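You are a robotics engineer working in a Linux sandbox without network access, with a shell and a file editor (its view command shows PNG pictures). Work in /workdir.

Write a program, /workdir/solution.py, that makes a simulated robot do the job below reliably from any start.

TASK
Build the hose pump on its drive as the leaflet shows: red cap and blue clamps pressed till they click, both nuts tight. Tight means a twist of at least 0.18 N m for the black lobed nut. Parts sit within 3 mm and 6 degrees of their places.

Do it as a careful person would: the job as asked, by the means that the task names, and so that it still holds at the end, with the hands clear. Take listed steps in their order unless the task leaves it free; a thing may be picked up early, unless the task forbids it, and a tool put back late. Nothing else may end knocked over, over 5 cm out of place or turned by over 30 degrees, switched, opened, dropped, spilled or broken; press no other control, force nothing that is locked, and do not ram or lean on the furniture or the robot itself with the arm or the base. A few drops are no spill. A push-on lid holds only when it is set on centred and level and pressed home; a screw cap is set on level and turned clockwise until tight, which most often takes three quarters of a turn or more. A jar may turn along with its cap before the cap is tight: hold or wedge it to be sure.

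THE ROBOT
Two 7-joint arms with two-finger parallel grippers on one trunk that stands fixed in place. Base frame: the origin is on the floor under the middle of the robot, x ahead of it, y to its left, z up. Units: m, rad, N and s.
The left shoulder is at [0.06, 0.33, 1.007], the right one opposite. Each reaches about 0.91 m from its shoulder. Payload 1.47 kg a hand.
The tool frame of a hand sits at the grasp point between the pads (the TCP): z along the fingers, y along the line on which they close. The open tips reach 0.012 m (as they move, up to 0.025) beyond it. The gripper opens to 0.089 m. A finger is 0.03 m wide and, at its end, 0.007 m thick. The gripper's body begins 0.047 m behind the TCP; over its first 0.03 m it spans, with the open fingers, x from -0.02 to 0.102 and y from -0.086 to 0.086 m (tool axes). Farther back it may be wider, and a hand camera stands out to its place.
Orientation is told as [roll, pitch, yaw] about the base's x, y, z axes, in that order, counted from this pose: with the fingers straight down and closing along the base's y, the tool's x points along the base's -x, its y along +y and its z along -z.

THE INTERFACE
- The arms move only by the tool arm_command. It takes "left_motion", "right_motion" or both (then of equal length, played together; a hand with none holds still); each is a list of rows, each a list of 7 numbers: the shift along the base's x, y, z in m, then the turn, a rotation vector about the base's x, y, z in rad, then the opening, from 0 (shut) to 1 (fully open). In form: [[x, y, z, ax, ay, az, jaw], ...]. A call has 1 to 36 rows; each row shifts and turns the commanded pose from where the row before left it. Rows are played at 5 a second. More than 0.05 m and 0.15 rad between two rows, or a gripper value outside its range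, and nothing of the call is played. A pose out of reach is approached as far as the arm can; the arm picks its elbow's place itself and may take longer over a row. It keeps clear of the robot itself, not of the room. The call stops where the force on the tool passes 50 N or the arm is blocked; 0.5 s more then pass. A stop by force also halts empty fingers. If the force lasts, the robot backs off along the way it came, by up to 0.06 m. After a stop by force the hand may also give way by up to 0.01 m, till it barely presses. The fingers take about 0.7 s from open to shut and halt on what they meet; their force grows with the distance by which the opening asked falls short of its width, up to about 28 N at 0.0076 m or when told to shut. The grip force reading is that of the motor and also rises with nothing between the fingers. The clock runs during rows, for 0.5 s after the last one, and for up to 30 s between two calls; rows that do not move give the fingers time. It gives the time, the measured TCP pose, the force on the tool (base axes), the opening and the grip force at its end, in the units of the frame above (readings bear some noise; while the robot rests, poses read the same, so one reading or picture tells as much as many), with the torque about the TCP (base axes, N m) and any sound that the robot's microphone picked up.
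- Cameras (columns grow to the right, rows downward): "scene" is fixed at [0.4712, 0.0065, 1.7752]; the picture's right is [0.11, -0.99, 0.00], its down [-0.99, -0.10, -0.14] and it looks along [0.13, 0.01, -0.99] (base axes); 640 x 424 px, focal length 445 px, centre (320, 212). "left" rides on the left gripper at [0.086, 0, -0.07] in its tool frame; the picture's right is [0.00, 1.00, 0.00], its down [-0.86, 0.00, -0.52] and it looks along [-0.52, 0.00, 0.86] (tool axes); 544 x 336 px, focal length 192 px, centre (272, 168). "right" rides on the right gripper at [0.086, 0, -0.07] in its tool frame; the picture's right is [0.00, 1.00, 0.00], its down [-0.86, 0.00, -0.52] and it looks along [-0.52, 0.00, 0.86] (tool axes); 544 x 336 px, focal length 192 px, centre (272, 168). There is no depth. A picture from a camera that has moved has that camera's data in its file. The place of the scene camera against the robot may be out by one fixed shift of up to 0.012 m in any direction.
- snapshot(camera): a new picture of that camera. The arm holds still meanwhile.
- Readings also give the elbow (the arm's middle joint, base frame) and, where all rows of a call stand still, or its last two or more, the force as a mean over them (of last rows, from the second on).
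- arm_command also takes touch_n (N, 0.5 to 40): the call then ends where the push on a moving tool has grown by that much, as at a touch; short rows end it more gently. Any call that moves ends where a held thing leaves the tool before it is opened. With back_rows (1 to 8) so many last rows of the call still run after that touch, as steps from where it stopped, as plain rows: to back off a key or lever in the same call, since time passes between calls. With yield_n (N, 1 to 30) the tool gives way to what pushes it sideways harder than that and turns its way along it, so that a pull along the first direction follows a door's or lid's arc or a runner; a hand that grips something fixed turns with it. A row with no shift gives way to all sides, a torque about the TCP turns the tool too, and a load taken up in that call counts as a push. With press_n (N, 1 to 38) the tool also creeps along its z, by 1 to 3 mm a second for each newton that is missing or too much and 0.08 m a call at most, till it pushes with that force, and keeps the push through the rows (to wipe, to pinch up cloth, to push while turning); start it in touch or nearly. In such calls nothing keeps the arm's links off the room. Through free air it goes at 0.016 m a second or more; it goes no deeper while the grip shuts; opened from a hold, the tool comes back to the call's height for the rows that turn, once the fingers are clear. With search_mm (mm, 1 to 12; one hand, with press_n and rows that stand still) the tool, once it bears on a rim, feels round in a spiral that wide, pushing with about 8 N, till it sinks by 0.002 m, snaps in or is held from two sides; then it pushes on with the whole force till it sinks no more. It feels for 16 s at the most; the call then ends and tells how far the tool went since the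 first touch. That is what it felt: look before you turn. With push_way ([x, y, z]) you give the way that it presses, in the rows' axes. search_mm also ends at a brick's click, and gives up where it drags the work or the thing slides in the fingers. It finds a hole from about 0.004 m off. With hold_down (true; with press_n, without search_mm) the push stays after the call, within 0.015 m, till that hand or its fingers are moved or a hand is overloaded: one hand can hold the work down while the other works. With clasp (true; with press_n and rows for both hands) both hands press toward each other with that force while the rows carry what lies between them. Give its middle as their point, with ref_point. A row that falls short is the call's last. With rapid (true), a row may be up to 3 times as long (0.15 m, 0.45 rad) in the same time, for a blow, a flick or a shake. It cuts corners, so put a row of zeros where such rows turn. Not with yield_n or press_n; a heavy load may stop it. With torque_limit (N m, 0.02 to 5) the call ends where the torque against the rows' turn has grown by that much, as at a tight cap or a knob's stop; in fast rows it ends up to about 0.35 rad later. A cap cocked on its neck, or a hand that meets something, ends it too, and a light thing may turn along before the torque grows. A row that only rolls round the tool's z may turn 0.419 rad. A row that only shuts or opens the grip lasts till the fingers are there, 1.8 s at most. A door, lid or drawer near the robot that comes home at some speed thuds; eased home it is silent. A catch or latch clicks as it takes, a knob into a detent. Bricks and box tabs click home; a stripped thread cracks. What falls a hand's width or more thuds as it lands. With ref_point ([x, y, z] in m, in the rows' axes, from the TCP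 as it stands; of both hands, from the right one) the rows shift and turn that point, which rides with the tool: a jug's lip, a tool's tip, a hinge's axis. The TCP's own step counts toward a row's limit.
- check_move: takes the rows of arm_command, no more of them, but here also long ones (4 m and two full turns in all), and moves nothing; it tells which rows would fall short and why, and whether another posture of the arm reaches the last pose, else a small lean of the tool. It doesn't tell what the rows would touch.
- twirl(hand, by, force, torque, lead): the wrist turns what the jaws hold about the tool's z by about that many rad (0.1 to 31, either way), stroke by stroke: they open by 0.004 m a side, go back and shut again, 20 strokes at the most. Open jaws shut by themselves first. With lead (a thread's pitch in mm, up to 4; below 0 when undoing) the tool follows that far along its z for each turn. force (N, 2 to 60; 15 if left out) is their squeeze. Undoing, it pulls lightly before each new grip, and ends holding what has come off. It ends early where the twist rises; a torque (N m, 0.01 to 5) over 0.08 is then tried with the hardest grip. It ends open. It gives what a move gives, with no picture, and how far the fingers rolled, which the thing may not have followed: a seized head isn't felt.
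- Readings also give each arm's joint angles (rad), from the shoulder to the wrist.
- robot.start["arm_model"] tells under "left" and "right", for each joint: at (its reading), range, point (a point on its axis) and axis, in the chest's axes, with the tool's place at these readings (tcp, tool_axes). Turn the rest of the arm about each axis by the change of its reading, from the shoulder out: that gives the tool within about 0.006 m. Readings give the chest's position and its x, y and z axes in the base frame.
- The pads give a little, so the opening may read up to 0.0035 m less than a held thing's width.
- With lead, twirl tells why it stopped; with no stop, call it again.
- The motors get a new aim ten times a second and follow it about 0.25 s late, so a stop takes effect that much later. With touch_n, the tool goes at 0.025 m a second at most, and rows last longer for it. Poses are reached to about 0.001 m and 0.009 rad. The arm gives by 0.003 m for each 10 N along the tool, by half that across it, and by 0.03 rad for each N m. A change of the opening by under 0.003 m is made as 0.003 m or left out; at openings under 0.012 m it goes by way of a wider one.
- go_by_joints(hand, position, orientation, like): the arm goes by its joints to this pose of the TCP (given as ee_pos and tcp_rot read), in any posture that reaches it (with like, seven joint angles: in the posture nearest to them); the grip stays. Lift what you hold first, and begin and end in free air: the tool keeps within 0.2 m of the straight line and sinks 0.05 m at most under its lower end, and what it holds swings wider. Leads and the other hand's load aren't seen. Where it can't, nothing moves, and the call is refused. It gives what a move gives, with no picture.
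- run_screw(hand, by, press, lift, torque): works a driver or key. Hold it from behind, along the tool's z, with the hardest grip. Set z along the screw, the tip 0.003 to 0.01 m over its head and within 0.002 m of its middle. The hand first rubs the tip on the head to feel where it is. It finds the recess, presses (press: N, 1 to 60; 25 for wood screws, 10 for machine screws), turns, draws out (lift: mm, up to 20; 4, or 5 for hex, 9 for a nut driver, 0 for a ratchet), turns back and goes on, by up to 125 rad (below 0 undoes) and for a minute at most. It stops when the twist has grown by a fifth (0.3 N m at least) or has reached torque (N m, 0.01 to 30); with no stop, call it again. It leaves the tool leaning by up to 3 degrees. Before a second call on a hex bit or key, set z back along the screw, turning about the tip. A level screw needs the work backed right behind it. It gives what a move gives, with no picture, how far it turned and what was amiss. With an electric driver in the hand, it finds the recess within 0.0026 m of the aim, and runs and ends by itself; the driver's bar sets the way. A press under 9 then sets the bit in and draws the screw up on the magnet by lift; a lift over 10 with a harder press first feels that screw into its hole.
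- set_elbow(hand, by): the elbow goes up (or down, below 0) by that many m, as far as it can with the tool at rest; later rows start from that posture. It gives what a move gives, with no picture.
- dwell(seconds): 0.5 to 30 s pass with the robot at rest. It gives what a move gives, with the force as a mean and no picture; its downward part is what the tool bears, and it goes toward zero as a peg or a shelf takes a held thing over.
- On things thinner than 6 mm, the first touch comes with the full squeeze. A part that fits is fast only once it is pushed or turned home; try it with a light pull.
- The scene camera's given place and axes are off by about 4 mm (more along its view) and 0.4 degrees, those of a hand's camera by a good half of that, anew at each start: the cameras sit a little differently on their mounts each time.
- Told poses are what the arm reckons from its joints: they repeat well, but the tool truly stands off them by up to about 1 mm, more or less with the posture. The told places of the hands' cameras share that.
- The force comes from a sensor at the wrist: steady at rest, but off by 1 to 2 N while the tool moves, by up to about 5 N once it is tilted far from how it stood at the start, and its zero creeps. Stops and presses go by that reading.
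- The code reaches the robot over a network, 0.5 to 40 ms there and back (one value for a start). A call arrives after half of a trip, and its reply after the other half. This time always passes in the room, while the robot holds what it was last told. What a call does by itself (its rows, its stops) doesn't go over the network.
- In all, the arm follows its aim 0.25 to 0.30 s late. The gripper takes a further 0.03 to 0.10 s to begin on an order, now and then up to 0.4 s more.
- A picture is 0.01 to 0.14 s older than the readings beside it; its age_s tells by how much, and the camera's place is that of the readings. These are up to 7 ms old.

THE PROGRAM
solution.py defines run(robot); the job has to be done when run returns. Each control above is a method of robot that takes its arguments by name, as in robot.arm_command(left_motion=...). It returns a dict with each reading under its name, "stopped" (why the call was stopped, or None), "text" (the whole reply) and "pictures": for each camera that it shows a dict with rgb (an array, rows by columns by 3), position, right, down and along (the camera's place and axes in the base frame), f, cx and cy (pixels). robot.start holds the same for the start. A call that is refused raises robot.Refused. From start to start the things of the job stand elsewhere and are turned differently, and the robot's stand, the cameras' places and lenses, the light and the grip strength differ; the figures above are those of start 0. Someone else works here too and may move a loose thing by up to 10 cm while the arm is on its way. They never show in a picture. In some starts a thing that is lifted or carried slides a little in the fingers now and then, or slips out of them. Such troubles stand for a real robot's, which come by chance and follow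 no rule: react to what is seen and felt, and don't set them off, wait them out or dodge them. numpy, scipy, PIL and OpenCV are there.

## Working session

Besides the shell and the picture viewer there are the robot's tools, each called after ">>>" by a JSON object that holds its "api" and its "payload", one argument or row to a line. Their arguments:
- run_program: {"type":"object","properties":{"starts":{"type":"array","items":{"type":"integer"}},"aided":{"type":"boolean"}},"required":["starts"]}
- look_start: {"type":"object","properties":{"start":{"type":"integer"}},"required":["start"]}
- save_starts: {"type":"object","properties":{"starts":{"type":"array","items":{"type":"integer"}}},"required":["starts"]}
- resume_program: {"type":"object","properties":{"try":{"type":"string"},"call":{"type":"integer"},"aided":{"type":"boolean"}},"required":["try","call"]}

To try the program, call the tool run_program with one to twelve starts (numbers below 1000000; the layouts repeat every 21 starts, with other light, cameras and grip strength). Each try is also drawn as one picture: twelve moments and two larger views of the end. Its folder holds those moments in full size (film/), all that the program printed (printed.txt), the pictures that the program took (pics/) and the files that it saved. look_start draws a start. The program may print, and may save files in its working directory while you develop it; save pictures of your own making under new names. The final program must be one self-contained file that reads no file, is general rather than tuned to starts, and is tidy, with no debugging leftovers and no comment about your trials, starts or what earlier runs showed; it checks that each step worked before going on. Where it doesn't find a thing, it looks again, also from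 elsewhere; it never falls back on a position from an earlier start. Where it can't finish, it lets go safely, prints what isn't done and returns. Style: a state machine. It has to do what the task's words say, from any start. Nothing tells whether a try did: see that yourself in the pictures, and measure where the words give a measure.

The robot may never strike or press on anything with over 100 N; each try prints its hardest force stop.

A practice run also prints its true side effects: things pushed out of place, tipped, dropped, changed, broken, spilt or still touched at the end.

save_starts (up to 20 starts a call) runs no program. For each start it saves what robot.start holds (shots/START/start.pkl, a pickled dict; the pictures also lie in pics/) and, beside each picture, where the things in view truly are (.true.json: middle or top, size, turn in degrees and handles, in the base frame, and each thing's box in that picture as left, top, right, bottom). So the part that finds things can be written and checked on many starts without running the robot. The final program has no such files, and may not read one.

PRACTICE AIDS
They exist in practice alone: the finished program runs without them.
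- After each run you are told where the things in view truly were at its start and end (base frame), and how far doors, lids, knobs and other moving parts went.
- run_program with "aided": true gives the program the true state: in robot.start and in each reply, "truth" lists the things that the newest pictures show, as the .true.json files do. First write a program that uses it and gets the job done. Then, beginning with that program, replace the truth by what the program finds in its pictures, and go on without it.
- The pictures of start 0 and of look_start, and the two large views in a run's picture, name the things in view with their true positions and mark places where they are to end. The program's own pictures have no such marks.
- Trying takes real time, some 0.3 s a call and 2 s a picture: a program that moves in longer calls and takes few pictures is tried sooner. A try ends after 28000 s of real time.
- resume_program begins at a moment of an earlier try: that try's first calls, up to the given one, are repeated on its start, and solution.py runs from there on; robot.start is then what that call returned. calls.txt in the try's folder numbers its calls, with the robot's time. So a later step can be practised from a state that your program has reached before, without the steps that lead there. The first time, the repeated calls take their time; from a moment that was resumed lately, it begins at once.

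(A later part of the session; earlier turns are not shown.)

```bash
cd /workdir; ls; ls src tmp runs; wc -l src/*.py; cat src/a_head.py src/b_shapes.py src/c_models.py
```

```text
old
pics
runs
shots
solution.py
src
start0
tmp
runs:
002_start1
003_start0
004_start8
005_start8
006_start8
007_start8
008_start8
009_start15
010_start10

src:
a_head.py
b_shapes.py
c_models.py
d_fit.py
e_find.py
f_arm.py
g_plan.py
h_job.py

tmp:
base.py
build.py
colours.py
crops.py
dev_tail.py
dims.py
e1.py
e2.py
e3.py
e4.py
e5.py
kin.py
lib.py
mount8False.pkl
mount8True.pkl
ortho.py
sheet.py
sheet0.png
sheet1.png
sheet2.png
sheet3.png
show.py
t1.py
t2.py
t3.py
t4.py
t5.py
v.png
v2.png
v3.png
v4.png
x1.py
   85 src/a_head.py
  105 src/b_shapes.py
  117 src/c_models.py
  154 src/d_fit.py
  117 src/e_find.py
  224 src/f_arm.py
  235 src/g_plan.py
  272 src/h_job.py
 1309 total
import math
from functools import cached_property, lru_cache
from itertools import islice, product

import cv2
import numpy as np
from scipy.spatial import cKDTree
from scipy.spatial.transform import Rotation

MM = 1e-3
DEG = math.pi / 180
QUARTER, HALF, FULL = math.pi / 2, math.pi, 2 * math.pi
BENCH_Z = 0.74
X, Y, UP = np.eye(3)


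# ---------------------------------------------------------------- poses

def wrap(angle, period=FULL):
    return (angle + period / 2) % period - period / 2


def turn(vector):
    return Rotation.from_rotvec(vector).as_matrix()


def length(vector):
    return np.linalg.norm(vector, axis=-1)


def unit(vector):
    return vector / (length(vector)[..., None] + 1e-12)


def bearing(vector):
    return math.atan2(vector[1], vector[0])


def heading(angle):
    return np.array([math.cos(angle), math.sin(angle), 0.0])


def at_height(xy, z):
    return np.concatenate([xy, np.broadcast_to(z, np.shape(xy)[:-1])[..., None]], -1)


class Pose:
    """A rigid frame: rotation R and origin t."""

    def __init__(self, R=np.eye(3), t=(0, 0, 0)):
        self.R = np.array(R, float)
        self.t = np.array(t, float)

    @staticmethod
    def level(x, y, z, yaw=0.0):
        return Pose(turn(UP * yaw), (x, y, z))

    def __matmul__(self, other):
        return Pose(self.R @ other.R, self.R @ other.t + self.t)

    def __call__(self, points):
        return np.asarray(points) @ self.R.T + self.t

    def inverse(self):
        return Pose(self.R.T, -self.R.T @ self.t)

    def shifted(self, shift):
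        return Pose(self.R, self.t + shift)

    def turned(self, vector, about=None):
        rotation, about = turn(vector), self.t if about is None else about
        return Pose(rotation @ self.R, about + rotation @ (self.t - about))

    def turn_to(self, other):
        return Rotation.from_matrix(other.R @ self.R.T).as_rotvec()

    @property
    def yaw(self):
        return bearing(self.R[:, 0])

    @property
    def lean(self):
        return math.acos(np.clip(self.R[2, 2], -1, 1))


# ---------------------------------------------------------------- shapes (outlines in mm)

def arc(x, y, radius, first, last, count):
    angles = np.radians(np.linspace(first, last, count))
    return np.stack([x + radius * np.cos(angles), y + radius * np.sin(angles)], 1)


def circle(radius, x=0.0, y=0.0):
    return arc(x, y, radius, 0, 360, 49)[:-1]


def box(width, depth, x=0.0, y=0.0):
    return np.array([[-1, -1], [1, -1], [1, 1], [-1, 1]]) * [width / 2, depth / 2] + [x, y]


def mirrored(half):
    return np.vstack([half, np.array(half)[::-1] * [-1, 1]])


def along_outline(loop, spacing):
    """Evenly spaced points on a closed outline, and its direction at each."""
    sides = np.roll(loop, -1, 0) - loop
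    lengths = length(sides)
    ends = np.cumsum(lengths)
    count = max(12, round(ends[-1] / spacing))
    at = (np.arange(count) + 0.5) * ends[-1] / count
    side = np.searchsorted(ends, at)
    ways = sides[side] / lengths[side, None]
    return loop[side] + ways * (at - ends[side] + lengths[side])[:, None], ways


def outward(ways):
    return ways[..., ::-1] * [1, -1]


class Prism:
    """An anticlockwise outline, with holes, drawn out from z0 to z1."""
    CELL = 0.25 * MM
    SKIN = 0.4 * MM

    def __init__(self, outline, z0, z1, holes=(), foot=True):
        self.loops = [np.array(outline, float) * MM] + [np.array(hole, float)[::-1] * MM for hole in holes]
        self.z0, self.z1, self.foot = z0 * MM, z1 * MM, foot
        self.low = np.append(self.loops[0].min(0), self.z0)
        self.high = np.append(self.loops[0].max(0), self.z1)

    @cached_property
    def core(self):
        """Raster of the section, less a skin so that grazing rays pass."""
        width, height = np.ceil((self.high - self.low)[:2] / self.CELL).astype(int) + 1
        raster = np.zeros((height, width), np.uint8)
        cv2.fillPoly(raster, [np.round((loop - self.low[:2]) / self.CELL).astype(np.int32) for loop in self.loops], 1)
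        return cv2.erode(raster, np.ones((5, 5), np.uint8), borderValue=0) > 0

    @cached_property
    def marrow(self):
        """Some hundred points within the prism, close under its top."""
        step = max(1, round(math.sqrt(self.core.sum() / 150)))
        cells = np.argwhere(self.core[step // 2::step, step // 2::step])[:, ::-1] * step + step // 2
        return at_height(self.low[:2] + cells * self.CELL, self.z1 - self.SKIN)

    @cached_property
    def hull(self):
        """Points spread over the prism's walls and top."""
        spacing = max(5 * MM, (self.high - self.low).max() / 20)
        xy = along_outline(self.loops[0], spacing)[0]
        heights = np.linspace(self.z0, self.z1, 2 + int((self.z1 - self.z0) / (1.5 * spacing)))
        return np.vstack([at_height(xy, z) for z in heights] + [self.marrow[::4]])

    def blocks(self, points, eye):
        """Which of the lines from the points to the eye pass through the prism."""
        way = eye - points
        way = np.where(np.abs(way) < 1e-9, 1e-9, way)
        a, b = (self.low + self.SKIN - points) / way, (self.high - self.SKIN - points) / way
        enter = np.maximum(np.minimum(a, b).max(1), 0)
        leave = np.minimum(np.maximum(a, b).min(1), 1)
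        hit = enter < leave
        if hit.any():
            steps = enter[hit, None] + (leave - enter)[hit, None] * np.linspace(0, 1, 20)
            xy = points[hit, None, :2] + steps[..., None] * way[hit, None, :2]
            cell = np.round((xy - self.low[:2]) / self.CELL).astype(int)
            hit[hit] = self.core[cell[..., 1], cell[..., 0]].any(1)
        return hit

    def edges(self, eye, pixel):
        """Points, directions and weights of the edges that face the eye, a few pixels apart."""
        near, far = (self.z1, self.z0) if 2 * eye[2] > self.z0 + self.z1 else (self.z0, self.z1)
        height, spacing = self.z1 - self.z0, 2.5 * pixel
        for loop in self.loops:
            xy, ways = along_outline(loop, spacing)
            wall = (unit(eye - at_height(xy, near))[:, :2] * outward(ways)).sum(1) * height / pixel
            thin = (wall > 0) & (wall < 3)
            yield (at_height(xy, np.where(thin, (near + far) / 2, near)), at_height(ways, 0.0),
                   np.where(thin & (wall > 1), 0.25, 1.0))
            if self.foot:
                yield at_height(xy[wall >= 3], far), at_height(ways[wall >= 3], 0.0), np.full((wall >= 3).sum(), 0.4)
            sides = unit(np.roll(loop, -1, 0) - loop)
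            seen = ((eye[:2] - loop) * outward(sides)).sum(1) > 0
            sharp = (sides * np.roll(sides, 1, 0)).sum(1) < 0.7
            for corner in loop[(seen != np.roll(seen, 1)) | (sharp & seen)]:
                count = int(height * length(unit(eye - at_height(corner, near))[:2]) / spacing)
                z = self.z0 + (np.arange(count) + 0.5) / max(count, 1) * height
                yield at_height(np.tile(corner, (count, 1)), z), np.tile(UP, (count, 1)), np.full(count, 0.7)


# ---------------------------------------------------------------- the things of the job (sizes in mm)

class Pinch:
    """Two opposite faces of a part: their distance, the line across them and the point between them."""

    def __init__(self, width, axis, centre, flat=True):
        self.width, self.axis, self.centre, self.flat = width * MM, np.array(axis), np.array(centre) * MM, flat


def all_round(width, step, first=0, z=0):
    return [Pinch(width, heading(angle * DEG), (0, 0, z), flat=False) for angle in np.arange(first, 180, step)]


class Kind:
    """A sort of thing.

    prisms: its solid, the main face first.
    tint: its range of lightness, warmth and greenness, as logarithms of ratios to the bench.
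    period: the turn about its z after which it looks the same, 0 if it is round.
    pinches, tips: where it can be gripped, and how high over its underside the fingertips then stay.
    up: which of its axes points up once it is built in.
    """

    def __init__(self, name, count, prisms, tint, period, pinches=(), tips=0, up=UP):
        self.name, self.count, self.prisms, self.period = name, count, prisms, period
        self.tint = np.array(tint, np.float32).T
        self.pinches, self.tips, self.up = pinches, tips * MM, up

    @cached_property
    def hull(self):
        return np.vstack([prism.hull for prism in self.prisms])

    @cached_property
    def middle(self):
        return (self.hull.min(0) + self.hull.max(0)) / 2

    @cached_property
    def radius(self):
        return length((self.hull - self.middle)[:, :2]).max()

    def resting(self, R, xy):
        """The pose in which it rests on the bench turned by R, with its middle over xy."""
        return Pose(R, at_height(xy - (R @ self.middle)[:2], BENCH_Z - (self.hull @ R[2]).min()))


ANY = (-9, 9)
BLACK = [(-9, -0.38), (-0.1, 0.12), (-0.1, 0.06)]
DECK = 56
STUDS = [(63, 0), (-63, 0)]
SOCKETS = [(30.5, -54), (-30.5, -54)]
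PINS = arc(0, 0, 29, 45, 315, 4)

DRIVE = Kind("drive", 1,
             [Prism(box(160, 132, 0, -4), 4, DECK), Prism(circle(11), DECK, DECK + 2, foot=False),
              Prism(box(8, 8), DECK + 2, DECK + 28, foot=False), Prism(circle(3.4), DECK + 28, 112.5, foot=False)]
             + [Prism(circle(2.8, *xy), DECK, 108, foot=False) for xy in STUDS]
             + [Prism(box(33, 21, *xy), DECK, DECK + 9, [box(25, 13, *xy)]) for xy in SOCKETS],
             [(-0.2, 9), (-0.12, 0.06), (-0.07, 0.05)], FULL, all_round(8, 90), tips=DECK + 6)
ROTOR = Kind("rotor", 1,
             [Prism(circle(36), 0, 5), Prism(circle(9), 5, 26.5, [box(8.6, 8.6)])]
             + [Prism(circle(2.9, *xy), 5, 33, foot=False) for xy in PINS],
             BLACK, QUARTER, all_round(18, 90), tips=9)
ROLLER = Kind("roller", 4, [Prism(circle(9.75), 0, 20, [circle(3.5)])],
              [ANY, (0.45, 9), (-0.18, 0.4)], 0, all_round(19.5, 15, z=10), tips=5)
PLATE = Kind("plate", 1,
             [Prism(circle(36), 0, 4, [circle(3.7, *xy) for xy in PINS]), Prism(circle(11), 4, 17, [circle(4)])],
             [(-0.28, 9), (-0.1, 0.07), (-0.07, 0.05)], QUARTER, all_round(22, 45), tips=6.5)
CAP = Kind("cap", 1, [Prism(circle(8.4), 0, 14)], [ANY, (0.4, 9), (-9, -0.26)], 0, all_round(16.8, 15, z=7), tips=2.5)
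CLAMP = Kind("clamp", 2,
             [Prism(mirrored([(12, -16.5), (12, 16.5), (6, 16.5), (3.7, 11.5), (4.5, 5.5), (3.2, 2.3), (1, 1)]), 0, 12)],
             [ANY, (-9, -0.42), (-0.3, 0.1)], FULL,
             [Pinch(24, X, (0, 0, 6)), Pinch(33, Y, (0, 0, 6)), Pinch(12, UP, (0, 0, 6))], tips=14, up=Y)
TRACK = Kind("track", 1,
             [Prism(np.vstack([mirrored(np.vstack([[(43, -40), (54.5, -40)], arc(63, 0, 10.5, -147, 147, 28),
                                                   arc(0, 0, 54.5, 7, 88, 22)])), arc(0, 0, 43, 180, 0, 46)]),
                    0, 35.5, [circle(3.7, *xy) for xy in STUDS])],
             [(0, 9), (0.03, 0.3), (-0.04, 0.08)], FULL,
             [Pinch(11.5, X, (48.75, -30, 0)), Pinch(11.5, X, (-48.75, -30, 0)), Pinch(14, Y, (0, 47.5, 0))], tips=20)
COVER = Kind("cover", 1,
             [Prism(mirrored(np.vstack([[(55, -40)], arc(63, 0, 10.5, -26, 45, 7), arc(0, 0, 55, 45, 88, 12)])),
                    0, 4, [circle(3.7, *xy) for xy in STUDS]),
              Prism(circle(16), 4, 29), Prism(box(70, 11, 0, -31), 4, 4.1)],
             [(-0.7, -0.12), (-0.35, -0.09), (-0.03, 0.08)], FULL, all_round(32, 15), tips=8)
NUT = Kind("nut", 2,
           [Prism(arc(0, 0, 11.9 + 1.1 * np.cos(np.arange(72) * 30 * DEG), 0, 355, 72), 5, 17, [circle(3.1)]),
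            Prism(circle(7), 0, 5)],
           BLACK, 60 * DEG, all_round(23.5, 60, 30, z=11), tips=4)
LEAFLET = Kind("leaflet", 1, [Prism([(0, 0), (200, 0), (138, 283)], -210, 210)],
               [(-0.15, 9), (-0.02, 0.35), (-0.12, 0.04)], FULL, up=Y)
BENCH = Kind("bench", 1, [], [(-0.6, 0.35), (-0.1, 0.1), (-0.05, 0.05)], 0)
PARTS = (COVER, TRACK, ROTOR, PLATE, CLAMP, ROLLER, CAP, NUT)
Y_UP = Pose(turn(X * QUARTER))


class Thing:
    """One thing of some kind, at a pose."""

    def __init__(self, kind, pose, score=1.0):
        self.kind, self.pose, self.score = kind, pose, score

    @property
    def middle(self):
        return self.pose(self.kind.middle)

    @property
    def hull(self):
        return self.pose(self.kind.hull)

    @property
    def solid(self):
        return self.kind.prisms, self.pose

    @property
    def upright(self):
        return self.pose.R[2] @ self.kind.up > 0.9
```

```bash
cd /workdir; cat src/d_fit.py src/e_find.py
```

```text
# ---------------------------------------------------------------- fitting shapes to pictures

def lookup(image, uv):
    """Bilinear reading of an image at (rows, columns, 2) places."""
    return cv2.remap(image, uv.astype(np.float32), None, cv2.INTER_LINEAR, borderMode=cv2.BORDER_REPLICATE)


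class View:
    """A picture, the place of its camera, and the solids that ride along and hide things in it."""

    def __init__(self, picture, told, mount=Pose(), screens=()):
        self.picture, self.rgb = picture, np.asarray(picture["rgb"])
        self.f = picture["f"]
        self.centre = np.array([picture["cx"], picture["cy"]]) - 0.5
        self.told, self.mount, self.screens = told, mount, list(screens)

    @property
    def pose(self):
        return self.told @ self.mount

    @cached_property
    def slopes(self):
        image = cv2.GaussianBlur(self.rgb.astype(np.float32), (0, 0), 0.6)
        return cv2.Scharr(image, -1, 1, 0) / 32, cv2.Scharr(image, -1, 0, 1) / 32

    @cached_property
    def grain(self):
        return max(0.8, float(np.median(length(self.slopes[0]))))

    @cached_property
    def tints(self):
        """Lightness, warmth and greenness of each pixel against the bench."""
        patch = at_height(Chart((0.55, -0.4), (0.8, 0.6), 0.01).xy.reshape(-1, 2), BENCH_Z)
        uv = self.project(patch[self.shows(patch)])
        bench = np.median(lookup(self.rgb, uv[None])[0] if len(uv) > 30 else self.rgb.reshape(-1, 3), 0)
        ratios = np.log((cv2.GaussianBlur(self.rgb.astype(np.float32), (0, 0), 0.6) + 8) / (bench + 8))
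        return (ratios @ np.array([[1 / 3, 1 / 3, 1 / 3], [1, 0, -1], [-0.5, 1, -0.5]]).T).astype(np.float32)

    def likeness(self, kind, uv):
        """From 0 to 1, how much these places have the kind's colour."""
        tints, (low, high) = lookup(self.tints, uv), kind.tint
        beyond = np.maximum(np.maximum(low - tints, tints - high), 0) / np.float32([0.08, 0.04, 0.04])
        return np.exp(-0.5 * (beyond ** 2).sum(-1))

    def project(self, points):
        local = self.pose.inverse()(points)
        return self.centre + self.f * local[..., :2] / np.maximum(local[..., 2:], 1e-3)

    def pixel(self, point):
        """The size of a pixel at this point of the room."""
        return max(self.pose.inverse()(point)[2], 0.04) / self.f

    def inside(self, uv, margin=3):
        height, width = self.rgb.shape[:2]
        return (uv > margin).all(-1) & (uv < (width - 1 - margin, height - 1 - margin)).all(-1)

    def shows(self, points, solids=()):
        """Which points lie in the picture and behind none of the solids."""
        shown, eye = self.inside(self.project(points)), self.pose.t
        for prisms, pose in [*solids, *self.screens]:
            back = pose.inverse()
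            for prism in prisms:
                shown &= ~prism.blocks(back(points), back(eye))
        return shown

    def colour(self, thing, others=()):
        """How much of the thing's colour is seen where it should be, and what share of it is in view."""
        points = thing.pose(thing.kind.prisms[0].marrow)
        shown = self.shows(points, others)
        if not shown.any():
            return 0.0, 0.0
        return float(self.likeness(thing.kind, self.project(points[shown])[None]).mean()), float(shown.mean())

    def contrast(self, uv, normals, offsets):
        """The picture's slope across and along an edge, at these offsets from it in pixels."""
        spots = uv[:, None] + normals[:, None] * offsets[:, None]
        tangents = outward(normals)[:, None]
        slope_u, slope_v = (sum(lookup(s, spots + k * tangents) for k in (-1, 0, 1)) / 3 for s in self.slopes)
        return (length(slope_u * normals[:, None, :1] + slope_v * normals[:, None, 1:]),
                length(slope_u * tangents[..., :1] + slope_v * tangents[..., 1:]))


class Edges:
    """The edges of a solid that a view should show, as points in the solid's own frame."""

    def __init__(self, view, prisms, pose, others=()):
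        self.view = view
        eye = pose.inverse()(view.pose.t)
        found = [edge for prism in prisms for edge in prism.edges(eye, view.pixel(pose((prism.low + prism.high) / 2)))]
        points, ways, weights = (np.concatenate(column) for column in zip(*found))
        shown = view.shows(pose(points), [(prisms, pose), *others])
        self.points, self.ways, self.weights = points[shown], ways[shown], weights[shown]

    def match(self, pose, spread):
        """The points in the room, their normals in the picture, the offsets to its edges, and their worth."""
        view, world = self.view, pose(self.points)
        uv = view.project(world)
        normals = outward(unit(view.project(pose(self.points + 0.5 * MM * self.ways)) - uv))
        offsets = np.arange(-math.ceil(4 * spread) - 1, math.ceil(4 * spread) + 2) * 0.5
        across, along = view.contrast(uv, normals, offsets)
        before, here, after = across[:, :-2], across[:, 1:-1], across[:, 2:]
        clear = np.maximum(here - along[:, 1:-1] - view.grain, 0)
        worth = clear / (clear + 4 * view.grain) * (here >= before) * (here > after)
        best = np.argmax(worth * np.exp(-0.5 * (offsets[1:-1] / spread) ** 2), 1)
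        before, here, after, worth = (a[np.arange(len(best)), best] for a in (before, here, after, worth))
        vertex = 0.25 * (before - after) / np.minimum(before - 2 * here + after, -1e-6)
        offset = offsets[1:-1][best] + np.clip(vertex, -0.25, 0.25)
        return world, normals, offset, self.weights * worth * np.exp(-0.5 * (offset / spread) ** 2)

    def equations(self, pose, spread):
        """How each offset changes with a shift and turn of the solid and of the camera; offsets; worth."""
        world, normals, offset, worth = self.match(pose, spread)
        camera = self.view.pose
        local = camera.inverse()(world)
        rate = at_height(normals, -(normals * local[:, :2]).sum(1) / local[:, 2]) * self.view.f / local[:, 2:]
        pull = rate @ camera.R.T
        return np.hstack([pull, np.cross(world - pose.t, pull), -rate, -np.cross(local, rate)]), offset, worth


def slack(x, y, z, roll, pitch, yaw):
    """How far a guess may be out, from mm and degrees."""
    return np.array([x * MM, y * MM, z * MM, roll * DEG, pitch * DEG, yaw * DEG]) + 1e-7


FIXED = slack(0, 0, 0, 0, 0, 0)


def fit(views, prisms, guess, free, others=(), spreads=(3, 2, 1.5, 1, 1), axes=np.eye(3), mount_free=FIXED):
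    """The pose near the guess at which the solid's edges agree best with the views, and the share that agree.

    With mount_free, the views' common camera mount is corrected along with it.
    """
    frame = np.eye(12)
    frame[:3, :3] = frame[3:6, 3:6] = axes
    stiffness = np.diag(np.concatenate([free, mount_free]) ** -2)
    pose, mount, moved, support = guess, views[0].mount, np.zeros(12), 0.0
    for index, spread in enumerate(spreads):
        if index % 3 == 0:
            edges = [found for found in (Edges(view, prisms, pose, others) for view in views) if len(found.points)]
            if not edges:
                break
        rates, offsets, worth = (np.concatenate(column) for column in zip(*(e.equations(pose, spread) for e in edges)))
        support = worth.sum() / (sum(found.weights.sum() for found in edges) + 2)
        rates, worth = rates @ frame, worth * 2 / spread ** 2
        step = np.linalg.solve(rates.T @ (rates * worth[:, None]) + stiffness,
                               rates.T @ (worth * offsets) - stiffness @ moved)
        moved += step
        pose = guess.shifted(axes @ moved[:3]).turned(axes @ moved[3:6])
        if mount_free is not FIXED:
            for view in views:
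                view.mount = mount @ Pose(turn(moved[9:]), moved[6:9])
    return pose, support


# ---------------------------------------------------------------- finding things on the bench

SEEN = 0.38
WORK_LOW, WORK_HIGH = np.array([0.3, -0.6]), np.array([1.0, 0.8])


class Chart:
    """A square grid over a part of the bench; columns run along x and rows along y."""

    def __init__(self, low, high, cell):
        self.low, self.cell = np.array(low), cell
        self.xy = np.stack(np.meshgrid(*(np.arange(a, b, cell) for a, b in zip(low, high))), -1)

    def read(self, image, xy):
        return lookup(image, ((xy - self.low) / self.cell)[None])[0]

    def edge_field(self, view, z):
        """Where the grid at this height lies in the view, and the doubled direction of the edges there."""
        uv = view.project(at_height(self.xy, z))
        image = cv2.GaussianBlur(lookup(view.rgb.astype(np.float32), uv), (0, 0), 0.8)
        gx, gy = cv2.Scharr(image, -1, 1, 0) / 32, cv2.Scharr(image, -1, 0, 1) / 32
        scale = view.inside(uv) / ((gx * gx + gy * gy).sum(2) + (3 * view.grain) ** 2)
        return uv, np.float32((gx * gx - gy * gy).sum(2) * scale), np.float32((2 * gx * gy).sum(2) * scale)

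    def mean_over(self, image, xy, weights):
        """For each cell, the weighted mean of the image over these offsets from it."""
        cells = np.round(xy / self.cell).astype(int)
        half = np.abs(cells).max()
        kernel = np.zeros((2 * half + 1,) * 2, np.float32)
        np.add.at(kernel, (cells[:, 1] + half, cells[:, 0] + half), weights / len(cells))
        return cv2.filter2D(image, -1, kernel, borderType=cv2.BORDER_CONSTANT)


def peaks(view, chart, kind, height, outline, ways, inner, yaws, count):
    """Level poses at which an outline shows at this height, with the kind's colour inside; the likeliest first."""
    uv, straight, slanted = chart.edge_field(view, BENCH_Z + height)
    colour = np.float32(view.likeness(kind, uv) * view.inside(uv))
    best, best_yaw = np.zeros_like(colour), np.zeros_like(colour)
    for yaw in yaws:
        spin = turn(UP * yaw)[:2, :2].T
        doubled = 2 * (np.arctan2(ways[:, 1], ways[:, 0]) + yaw + QUARTER)
        edges = (chart.mean_over(straight, outline @ spin, np.cos(doubled))
                 + chart.mean_over(slanted, outline @ spin, np.sin(doubled)))
        score = edges * chart.mean_over(colour, inner @ spin, 1.0)
        best_yaw[score > best] = yaw
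        best = np.maximum(best, score)
    for _ in range(count):
        peak = np.unravel_index(best.argmax(), best.shape)
        if best[peak] < 0.12:
            return
        yield Pose.level(*chart.xy[peak], BENCH_Z, best_yaw[peak])
        cv2.circle(best, peak[::-1], round(min(1.2 * length(outline).max(), 30 * MM) / chart.cell), 0, -1)


def best_fit(view, kind, guesses, others=()):
    """The thing on the bench, from whichever guess leads to the best agreement of its edges."""
    free = slack(5, 5, 0, 0, 0, 10)
    tries = [fit([view], kind.prisms, guess, free, others, (2, 1.5, 1)) for guess in guesses]
    return Thing(kind, *fit([view], kind.prisms, max(tries, key=lambda tried: tried[1])[0], free, others, (1.5, 1, 1)))


def lines_across(view, kind, span, near, far, count):
    """Straight edges of this length that run across the robot's front with the kind's colour behind them."""
    line = np.stack([np.zeros(100), np.linspace(-span / 2, span / 2, 100)], 1)
    return peaks(view, Chart((near, -0.5), (far, 0.8), 3 * MM), kind, 0.0, line, np.tile(Y[:2], (100, 1)),
                 line + (0.012, 0), np.arange(-30 * DEG, 30 * DEG, 0.008 / span), count)


def find_front(view):
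    """A pose on the bench's front edge, with its x pointing into the bench."""
    return next(lines_across(view, BENCH, 0.9, 0.25, 0.7, 1), None)


def find_leaflet(view):
    """The leaflet, by its foot line and then by its whole outline."""
    guesses = [line @ Pose(t=Y * aside * MM) @ Y_UP
               for line in lines_across(view, LEAFLET, 0.42, 0.65, 1.15, 50) for aside in range(-24, 25, 8)]
    return best_fit(view, LEAFLET, guesses) if guesses else None


def rated(view, thing, others):
    """The thing, with its score lowered where its colour, or the bench round it, is not seen."""
    colour, share = view.colour(thing, others)
    round_it = at_height(thing.middle[:2] + circle(thing.kind.radius + 7 * MM), BENCH_Z)
    round_it = round_it[view.shows(round_it, [thing.solid, *others])]
    setting = view.likeness(BENCH, view.project(round_it)[None]).mean() if len(round_it) else 0
    thing.score *= colour * min(1, 3 * share) * min(1, 1.3 * setting)
    return thing


def guesses_at(kind, spot):
    """The poses that a thing found at this spot may have."""
    yaws = [0, HALF] if kind.period == FULL else np.arange(0, kind.period + 1e-6, 10 * DEG)
    return [spot.turned(UP * yaw) for yaw in yaws]


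def find_things(view, kind, low, high, known):
    """The things of one kind that the view shows between two corners of the bench, the surest first."""
    face, others = kind.prisms[0], [thing.solid for thing in known]
    loops = [loop for prism in kind.prisms if abs(prism.z1 - face.z1) < 10 * MM for loop in prism.loops]
    outlines = [along_outline(loop, 2 * MM) for loop in loops if np.ptp(loop, axis=0).max() > 10 * MM]
    outline, ways = (np.vstack(column) for column in zip(*outlines))
    chart = Chart(low, high, 3 * MM if kind.radius > 30 * MM else 2 * MM)
    steps = math.ceil(FULL * length(outline).max() / (2.5 * chart.cell)) if kind.period == FULL else 1
    spots = peaks(view, chart, kind, face.z1, outline, ways, face.marrow[:, :2],
                  np.arange(steps) * FULL / steps, 3 * kind.count + 3)
    things = [rated(view, best_fit(view, kind, guesses_at(kind, spot), others), others) for spot in spots]
    found = []
    for thing in sorted(things, key=lambda thing: -thing.score):
        points = thing.pose(face.marrow)
        behind = points + 0.1 * unit(points - view.pose.t)
        taken = [other.solid for other in (*known, *found) if other.kind is kind]
        if thing.score > SEEN and view.shows(behind, taken).sum() > 0.7 * view.shows(behind).sum():
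            found.append(thing)
    return found
```

```bash
cd /workdir; cat src/f_arm.py src/g_plan.py
```

```text
# ---------------------------------------------------------------- the arms

class Setback(Exception):
    """Something did not go as planned."""


JAW = 0.089
TRAVEL_Z = 0.885
UPPER_ARM, FOREARM, WRIST_OFFSET, HAND_LENGTH = 0.2977, 0.3512, 0.076, 0.2468
MAX_STRETCH = 0.641
MAX_TWIST = 2.7
PARK_AZIMUTH = 70 * DEG
PARK_JOINTS = [-PARK_AZIMUTH, -0.26, 0, 2.19, 0, 1.21, 0]
HAND_CAMERA = Pose(Rotation.from_matrix(np.array([[0, 1, 0], [-0.856, 0, -0.517], [-0.517, 0, 0.856]]).T).as_matrix(),
                   (0.086, 0, -0.07))


def tip_reach(opening):
    """How far the fingertips stand out beyond the TCP; they swing on links."""
    return (math.sqrt(55 ** 2 - (opening / MM / 2 - 9) ** 2) - 30) * MM


@lru_cache(maxsize=None)
def hand_blocks(opening_mm):
    """The hand as blocks (x, y and z ranges in the tool frame): fingers, linkage, palm, body, plug, camera."""
    gap, tip = opening_mm / 2, tip_reach(opening_mm * MM) / MM
    one_side = [((-15.5, 15.5), (gap, gap + 7), (tip - 42, tip)),
                ((-9, 9), (gap + 7, gap + 13), (tip - 42, tip - 14)),
                ((-19, 19), (gap, gap + 19), (-47, tip - 40)),
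                ((-12, 12), (gap + 19, gap + 43), (-77, tip - 52))]
    blocks = [block for x, y, z in one_side for block in ((x, y, z), (x, (-y[1], -y[0]), z))]
    return np.array(blocks + [((-22, 22), (-53, 53), (-77, -45)), ((-38, 38), (-58, 58), (-290, -77)),
                              ((-64, -38), (-20, 20), (-130, -88)), ((22, 103), (-22, 22), (-105, -47))])


@lru_cache(maxsize=None)
def hand_screens(opening_mm):
    """The parts of the hand that its own camera sees."""
    return [Prism(box(x[1] - x[0] + 2, y[1] - y[0] + 2, x.mean(), y.mean()), z[0], z[1])
            for x, y, z in hand_blocks(opening_mm)[:-3]]


def tool_pose(position, facing, tilt=0.0):
    """The fingers down with the camera toward a bearing, then tilted so that the camera rises."""
    x = math.cos(tilt) * heading(facing) + math.sin(tilt) * UP
    y = heading(facing - QUARTER)
    return Pose(np.array([x, y, np.cross(x, y)]).T, position)


def facing_of(tool):
    return bearing(tool.R[:, 1]) + QUARTER


def spun(tool, angle):
    return tool.turned(tool.R[:, 2] * angle)


def eased(count):
    """Shares of a move done after each row; the fastest row covers no more than one part in count."""
    speeds = np.array([0.3, 0.7, *[1.0] * max(count - 2, 0), 0.7, 0.3] if count > 1 else [0.6, 0.4])
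    return np.cumsum(speeds) / speeds.sum()


class Arm:
    def __init__(self, robot, name):
        self.robot, self.name = robot, name
        self.side = 1 if name == "left" else -1
        self.shoulder = np.add(robot.start["chest position"], robot.start["arm_model"][name]["point"][0])
        self.mount, self.calibrated = Pose(), False
        self.opening, self.load, self.parked = JAW, None, False
        self.note(robot.start)

    # what the arm can reach

    def azimuth(self, tool):
        return bearing(tool.t - self.shoulder)

    def twist(self, tool):
        return wrap(facing_of(tool) - self.azimuth(tool))

    def posture(self, tool):
        """With the elbow up: the distance from shoulder to wrist, the wrist's bend and roll, wrist and elbow."""
        axis = tool.R[:, 2]
        flange, elbow = tool.t - HAND_LENGTH * axis, self.shoulder
        for _ in range(2):
            side = unit(elbow - flange - axis * (axis @ (elbow - flange)))
            wrist = flange + WRIST_OFFSET * side
            span = length(wrist - self.shoulder)
            way = (wrist - self.shoulder) / span
            along = min((span ** 2 + UPPER_ARM ** 2 - FOREARM ** 2) / (2 * span), UPPER_ARM)
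            elbow = self.shoulder + along * way + math.sqrt(UPPER_ARM ** 2 - along ** 2) * unit(UP - way * way[2])
        bend = math.atan2((elbow - wrist) @ side, (wrist - elbow) @ axis)
        return span, bend, math.atan2(side @ tool.R[:, 1], -side @ tool.R[:, 0]), wrist, elbow

    def reaches(self, tool):
        span, bend, roll, _, _ = self.posture(tool)
        return span < MAX_STRETCH and bend > 0.45 and max(abs(roll), abs(self.twist(tool))) < MAX_TWIST

    def pulled_in(self, tool):
        for _ in range(4):
            tool = tool.shifted(-heading(self.azimuth(tool)) * max(0, self.posture(tool)[0] - MAX_STRETCH + 2 * MM))
        return tool

    def room(self, tool, opening, points):
        """The least distance from hand and forearm to these points."""
        if not len(points):
            return math.inf
        blocks = hand_blocks(round(opening / MM)) * MM
        local = tool.inverse()(points)
        local = local[(np.abs(local[:, :2]) < 0.13).all(1), None]
        gaps = length(np.maximum(np.maximum(blocks[:, :, 0] - local, local - blocks[:, :, 1]), 0))
        _, _, _, wrist, elbow = self.posture(tool)
        forearm = [point for point in np.linspace(wrist, elbow, 6) if point[2] < 0.98]
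        return min([gaps.min(initial=0.03)] + [length(points - point).min() - 0.06 for point in forearm])

    @staticmethod
    def clears_bench(tool, opening):
        blocks = hand_blocks(round(opening / MM)) * MM
        lowest = tool.t[2] + (blocks * tool.R[2, :, None]).min(2).sum(1) - BENCH_Z
        return lowest[:2].min() > 0.5 * MM and lowest[2:].min() > 6 * MM

    # moving

    def note(self, reply):
        """Keeps the readings of a reply."""
        def read(name):
            return reply[f"{self.name}_{name}"]
        self.pose = Pose(Rotation.from_euler("xyz", read("tcp_rot")).as_matrix() @ np.diag([-1, 1, -1]), read("ee_pos"))
        self.width, self.joints = read("width"), np.array(read("joint angles"))
        self.force, self.reply = np.array(read("contact_force")), reply
        return reply

    def play(self, rows, **options):
        """Plays rows of shift and turn. Tells whether a stop that was asked for ended them."""
        self.parked = False
        rows = [[*map(float, row), float(self.opening / JAW)] for row in rows]
        for first in range(0, len(rows), 36):
            reply = self.note(self.robot.arm_command(**{f"{self.name}_motion": rows[first:first + 36]}, **options))
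            if self.load and self.width < self.load.width - 5 * MM:
                self.load = None
                raise Setback("the part slipped out of the fingers")
            if reply["stopped"] and options:
                return True
            if reply["stopped"] or "out of reach" in reply["text"]:
                raise Setback(f"the {self.name} arm was stopped: {reply['stopped'] or 'out of reach'}")
        return False

    def rows_between(self, start, goal, step):
        """Rows along a straight line, turning the way that keeps the wrist within its range."""
        swing = self.twist(goal) + self.azimuth(goal) - self.twist(start) - self.azimuth(start)
        rest = start.turn_to(goal.turned(-UP * swing))
        count = math.ceil(max(length(goal.t - start.t) / step, (abs(swing) + length(rest)) / 0.14))
        poses = [start] + [start.turned(rest * share).turned(UP * swing * share).shifted((goal.t - start.t) * share)
                           for share in eased(count)]
        return [np.append(b.t - a.t, a.turn_to(b)) for a, b in zip(poses, poses[1:])]

    def move(self, *goals, step=0.045, **options):
        rows, start = [], self.pose
        for goal in goals:
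            if goal is goals[-1] or length(goal.t - start.t) > 5 * MM or length(start.turn_to(goal)) > 0.05:
                rows += self.rows_between(start, goal, step)
                start = goal
        return self.play(rows + [np.zeros(6)], **options)

    def spin(self, angle):
        """Rolls about the tool's own axis."""
        shares = np.diff(eased(math.ceil(abs(angle) / 0.4)), prepend=0)
        self.play([np.append(np.zeros(3), self.pose.R[:, 2] * angle * share) for share in shares] + [np.zeros(6)])

    def lower(self, legs, touch):
        """Goes straight down in legs of (distance, step). Tells whether a touch ended it."""
        rows = []
        for distance, step in legs:
            count = math.ceil(distance / step)
            rows += [np.append(-UP * distance / count, np.zeros(3)) for _ in range(count)]
        return bool(rows) and self.play(rows, touch_n=touch)

    def overhead(self, tool):
        """The same pose at a height where the hand and its load pass over everything."""
        lowest = tool.t[2] - 0.03
        if self.load:
            lowest = min(lowest, self.load.in_hand(tool).hull[:, 2].min())
        return self.pulled_in(tool.shifted(UP * max(0, TRAVEL_Z - lowest)))

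    def travel(self, goal):
        """Up, across with the fingers down, and down to the goal."""
        def ways_up(tool):
            raised = self.overhead(tool)
            return [raised, self.overhead(tool_pose(raised.t, facing_of(tool)))]
        self.move(*ways_up(self.pose), *ways_up(goal)[::-1], goal)

    def set_jaws(self, opening):
        self.opening = min(opening, JAW)
        self.play([np.zeros(6)] * 2)

    def release(self, extra):
        self.load = None
        self.set_jaws(self.width + extra)

    def park(self):
        """Goes to the robot's side, out of the cameras' way, and takes the posture with the elbow up."""
        if self.parked:
            return
        azimuth = self.side * PARK_AZIMUTH
        goal = tool_pose(self.shoulder + 0.4 * heading(azimuth), azimuth)
        if self.pose.t[2] < 0.99:
            self.travel(goal)
        if np.abs(self.joints - PARK_JOINTS).max() > 0.35:
            self.note(self.robot.go_by_joints(hand=self.name, position=goal.t.tolist(),
                                              orientation=[0, 0, wrap(azimuth + HALF)], like=PARK_JOINTS))
        self.parked = True

    def look(self):
        picture = self.robot.snapshot(camera=self.name)["pictures"][self.name]
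        screens = [(hand_screens(round(self.width / MM)), self.pose)]
        if self.load:
            screens.append(self.load.in_hand(self.pose).solid)
        return View(picture, self.pose @ HAND_CAMERA, self.mount, screens)

    def own_view(self, view):
        """The same picture in the tool's frame, to see what the fingers hold."""
        return View(view.picture, HAND_CAMERA, self.mount, [(view.screens[0][0], Pose())])


# ---------------------------------------------------------------- the leaflet's steps, and how to grip for them

class Step:
    """One part and its seat, on the drive or on the rotor.

    entry: how far over its seat the part first meets what guides it.
    turns: in how many ways, turned about the upright, it fits there.
    """

    def __init__(self, kind, xy, z, entry, turns, on_rotor=False):
        self.kind, self.entry, self.on_rotor = kind, entry * MM, on_rotor
        lie = Y_UP @ Pose(t=(0, 16.5 * MM, -6 * MM)) if kind is CLAMP else Pose()
        self.seats = [Pose.level(*np.multiply(xy, MM), z * MM, k * FULL / turns) @ lie for k in range(turns)]


STEPS = [Step(ROTOR, (0, 0), DECK + 2, 54.5, 4),
         *(Step(ROLLER, xy, 5, 28, 24, on_rotor=True) for xy in PINS),
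         Step(PLATE, (0, 0), 26.5, 28, 4, on_rotor=True),
         Step(CAP, (0, 0), 101.5, 11, 24),
         *(Step(CLAMP, xy, DECK, 9, 2) for xy in SOCKETS),
         Step(TRACK, (0, 0), DECK, 52, 1),
         Step(COVER, (0, 0), DECK + 35.5, 16.5, 1),
         *(Step(NUT, xy, DECK + 39.5, 12.5, 24) for xy in STUDS)]
GAP_TO_TAKE, GAP_TO_LEAVE = 16 * MM, 5 * MM
HOVER = 0.05


class Grip:
    """A way for one arm to hold a thing: the tool's pose for it, and the thing's pose in the tool's frame."""

    def __init__(self, arm, thing, pinch, facing, tilt):
        self.arm, self.kind, self.pinch, self.width = arm, thing.kind, pinch, pinch.width
        self.facing, self.tilt = facing, tilt
        hull, centre = thing.hull, thing.pose(pinch.centre)
        corner = math.copysign(15 * MM, -tilt)
        ahead = corner * max(0.0, 1 - abs(tilt) / (45 * DEG))
        if tilt > 50 * DEG:
            foot = ((hull - centre) @ heading(facing)).max()
            ahead = foot - max(30 * MM * math.cos(tilt) + 3 * MM, 1.25 * foot)
        floor = hull[:, 2].min() + (thing.kind.tips if thing.upright else 1.5 * MM)
        tool = tool_pose(at_height((centre + ahead * heading(facing))[:2], floor), facing, tilt)
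        self.tool = tool @ Pose(t=(-corner, 0, -tip_reach(pinch.width)))
        self.held = self.tool.inverse() @ thing.pose

    def renewed(self, thing):
        """The same grip on the thing as it is now known to lie."""
        across = bearing(thing.pose.R @ self.pinch.axis)
        return Grip(self.arm, thing, self.pinch, self.facing + wrap(across + QUARTER - self.facing, HALF), self.tilt)

    def shut_on(self, thing, tool):
        """Notes where the thing lies in the hand once the fingers have pushed it to their middle."""
        held = tool.inverse() @ thing.pose
        centre, across = held(self.pinch.centre), held.R @ self.pinch.axis
        if self.pinch.flat:
            held = held.turned(np.cross(across, Y) * np.sign(across[1]), centre)
        self.held = held.shifted(-Y * centre[1])

    def in_hand(self, tool):
        return Thing(self.kind, tool @ self.held)

    def tool_at(self, pose):
        """The tool's pose when the held thing has this pose."""
        return pose @ self.held.inverse()


class Plan:
    """To take a thing with a grip and bring it to a pose: on the bench, or as the seat of a step."""

    def __init__(self, thing, grip, goal, seat=None):
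        self.thing, self.grip, self.goal, self.seat = thing, grip, goal, seat


class Bench:
    """What is known to stand where, and what the arms can do about it."""

    def __init__(self, left, right):
        self.left, self.right = left, right
        self.front = self.leaflet = self.drive = None
        self.loose, self.built = [], {}

    def assembly(self):
        """The drive and the parts on it; these are kept relative to the drive."""
        return [self.drive] + [Thing(step.kind, self.drive.pose @ pose) for step, pose in self.built.items()]

    def things(self, without=None):
        things = [self.leaflet, *(self.assembly() if self.drive else ()), *self.loose]
        return [thing for thing in things if thing is not None and thing is not without]

    def solids(self, without=None):
        return [thing.solid for thing in self.things(without)]

    def points(self, without=None):
        return np.vstack([thing.hull for thing in self.things(without)])

    def seat(self, step, index=0):
        return self.drive.pose @ (self.built[STEPS[0]] if step.on_rotor else Pose()) @ step.seats[index]

    def missing(self, kind):
        return kind.count - sum(thing.kind is kind for thing in self.things())

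    def observe(self, view, low, high, doubted=()):
        """Brings up to date what lies loose between two corners of the bench."""
        for thing in [thing for thing in self.loose if (low < thing.middle[:2]).all() and (thing.middle[:2] < high).all()]:
            others = self.solids(without=thing)
            if view.colour(thing, others)[1] > 0.8:
                seen = Thing(thing.kind, *fit([view], *thing.solid, slack(6, 6, 0, 0, 0, 10), others, (5, 3, 2, 1.5, 1, 1)))
                if rated(view, seen, others).score > SEEN:
                    thing.pose = seen.pose
                else:
                    self.loose.remove(thing)
        for kind in PARTS:
            if self.missing(kind):
                found = [thing for thing in find_things(view, kind, low, high, self.things())
                         if all(length(thing.middle - spot) > 0.02 for spot in doubted)]
                self.loose += found[:self.missing(kind)]

    def ease(self, arm, tool, opening, points, need, rise=HOVER):
        """How comfortable a pose is for an arm, in mm of room less penalties; None if it will not do."""
        if not (arm.reaches(tool) and arm.reaches(tool.shifted(UP * rise)) and arm.clears_bench(tool, opening)):
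            return None
        room = arm.room(tool, opening, points)
        if room < need:
            return None
        span, _, roll, _, _ = arm.posture(tool)
        return min(room, 15 * MM) / MM - 0.4 * roll ** 2 - max(0, span - 0.62) / (4 * MM)

    def grips(self, thing, arms, tilts):
        """The grips with which the thing can be taken where it lies, the most comfortable first."""
        points, own, rated_grips = self.points(without=thing), thing.hull, []
        for pinch in thing.kind.pinches:
            across = thing.pose.R @ pinch.axis
            if abs(across[2]) > 0.12:
                continue
            for arm, side, tilt in product(arms, (-1, 1), tilts):
                grip = Grip(arm, thing, pinch, bearing(across) + side * QUARTER, tilt * DEG)
                opening = pinch.width + GAP_TO_TAKE
                ease = self.ease(arm, grip.tool, opening, points, 4 * MM)
                if ease is not None and arm.room(grip.tool, opening, own) > 1 * MM:
                    rated_grips.append((ease - 0.12 * abs(tilt), grip))
        return [grip for _, grip in sorted(rated_grips, key=lambda pair: -pair[0])]

    def building(self, thing, step):
        """A plan that takes the thing straight to its seat, if the left arm can do that."""
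        points = self.points(without=thing)
        for grip in self.grips(thing, [self.left], [0]) if thing.upright else ():
            options = []
            for index in range(len(step.seats)):
                tool = grip.tool_at(self.seat(step, index))
                ease = self.ease(self.left, tool, grip.width + GAP_TO_LEAVE, points, 0.8 * MM, step.entry + 0.01)
                if ease is not None:
                    options.append((ease, index))
            if options:
                index = max(options)[1]
                return Plan(thing, grip, self.seat(step, index), index)
        return None

    def spots(self, thing, arm, reach, keep_free):
        """Free places for the thing that both this arm and the left one can get at, the roomiest first."""
        xy = Chart((0.3, -0.25), (0.8, 0.6), 0.01).xy.reshape(-1, 2)
        radius = thing.kind.radius
        far = length(xy - self.left.shoulder[:2])
        usable = ((self.front.inverse()(at_height(xy, 0.0))[:, 0] > radius + 0.015) & (far > 0.38) & (far < 0.68)
                  & (length(xy - arm.shoulder[:2]) < reach))
        xy = xy[usable]
        room = cKDTree(np.vstack([self.points(without=thing), *keep_free])[:, :2]).query(xy)[0] - radius
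        worth = np.where(room > 0.015, np.minimum(room, 0.07) - 0.03 * length(xy - thing.middle[:2]), -1)
        for _ in range(8):
            if not len(worth) or worth.max() < -0.5:
                return
            best = xy[worth.argmax()]
            worth[length(xy - best) < 0.045] = -1
            yield best

    def moves(self, thing, arms, stand_up, keep_free=()):
        """Plans that set the thing down elsewhere on the bench, as it lies or stood up."""
        points = self.points(without=thing)
        for grip in self.grips(thing, arms, [60, 52] if stand_up else [0, 10, 20, 30, 38, 45])[:6]:
            arm, tilt = grip.arm, grip.tilt - QUARTER * stand_up
            if stand_up and not grip.in_hand(tool_pose(grip.tool.t, 0, tilt)).upright:
                continue
            for xy in self.spots(thing, arm, 0.7 + 0.2 * max(tilt, 0), keep_free):
                options = []
                for facing in np.arange(0, FULL, 30 * DEG):
                    goal = thing.kind.resting(tool_pose(grip.tool.t, facing, tilt).R @ grip.held.R, xy)
                    ease = self.ease(arm, grip.tool_at(goal), grip.width + GAP_TO_TAKE, points, 8 * MM)
                    if ease is not None:
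                        options.append((ease, Plan(thing, grip, goal)))
                yield from (plan for _, plan in sorted(options, key=lambda pair: -pair[0]))

    def route(self, thing, step, depth):
        """The first of at most so many moves, after which the thing can be built in."""
        if depth == 0:
            return self.building(thing, step)
        for stand_up in [False] if thing.upright or depth > 1 else [True]:
            for plan in islice(self.moves(thing, [self.left, self.right], stand_up), 40):
                pose, thing.pose = thing.pose, plan.goal
                follows = self.route(thing, step, depth - 1)
                thing.pose = pose
                if follows:
                    return plan
        return None

    def plan_for(self, step):
        things = sorted((thing for thing in self.loose if thing.kind is step.kind),
                        key=lambda thing: (not thing.upright, length(thing.middle - self.left.shoulder)))
        plans = (self.route(thing, step, depth) for depth in range(3) for thing in things)
        return next(filter(None, plans), None)

    def within_reach(self, drive, limit):
        """Whether the left arm, fingers down, gets over the studs, the sockets and the track's legs."""
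        spots = drive(at_height(np.array(STUDS + SOCKETS + [(49, -30), (-49, -30)]) * MM, 0.0))
        return length((spots - self.left.shoulder)[:, :2]).max() < limit

    def drive_shift(self):
        """The slide that brings the drive within reach with the least ado, and the parts in its way."""
        drive, options = self.drive.pose, []
        for xy in Chart((-0.24, -0.16), (0.01, 0.17), 0.01).xy.reshape(-1, 2):
            shift = at_height(xy, 0.0)
            if not self.within_reach(drive.shifted(shift), 0.675):
                continue
            corners = at_height(DRIVE.prisms[0].loops[0], 0.0)
            if self.front.inverse()(drive(corners) + shift)[:, 0].min() < 0.015:
                continue
            lane = cv2.convexHull(np.float32(np.vstack([drive(corners), drive(corners) + shift])[:, :2]))
            in_way = [thing for thing in self.loose if self.near(lane, thing, shift)]
            options.append((length(shift) + 0.04 * len(in_way), shift, in_way))
        return min(options, key=lambda option: option[0])[1:] if options else (None, None)

    def near(self, lane, thing, shift):
        """Whether a thing lies in the drive's lane, or would end too close to the drive to be taken."""
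        gap = -cv2.pointPolygonTest(lane, tuple(map(float, thing.middle[:2])), True) - thing.kind.radius
        closer = length(thing.middle - self.drive.middle - shift) < length(thing.middle - self.drive.middle)
        return gap < (0.015 if closer else 0.004)
```

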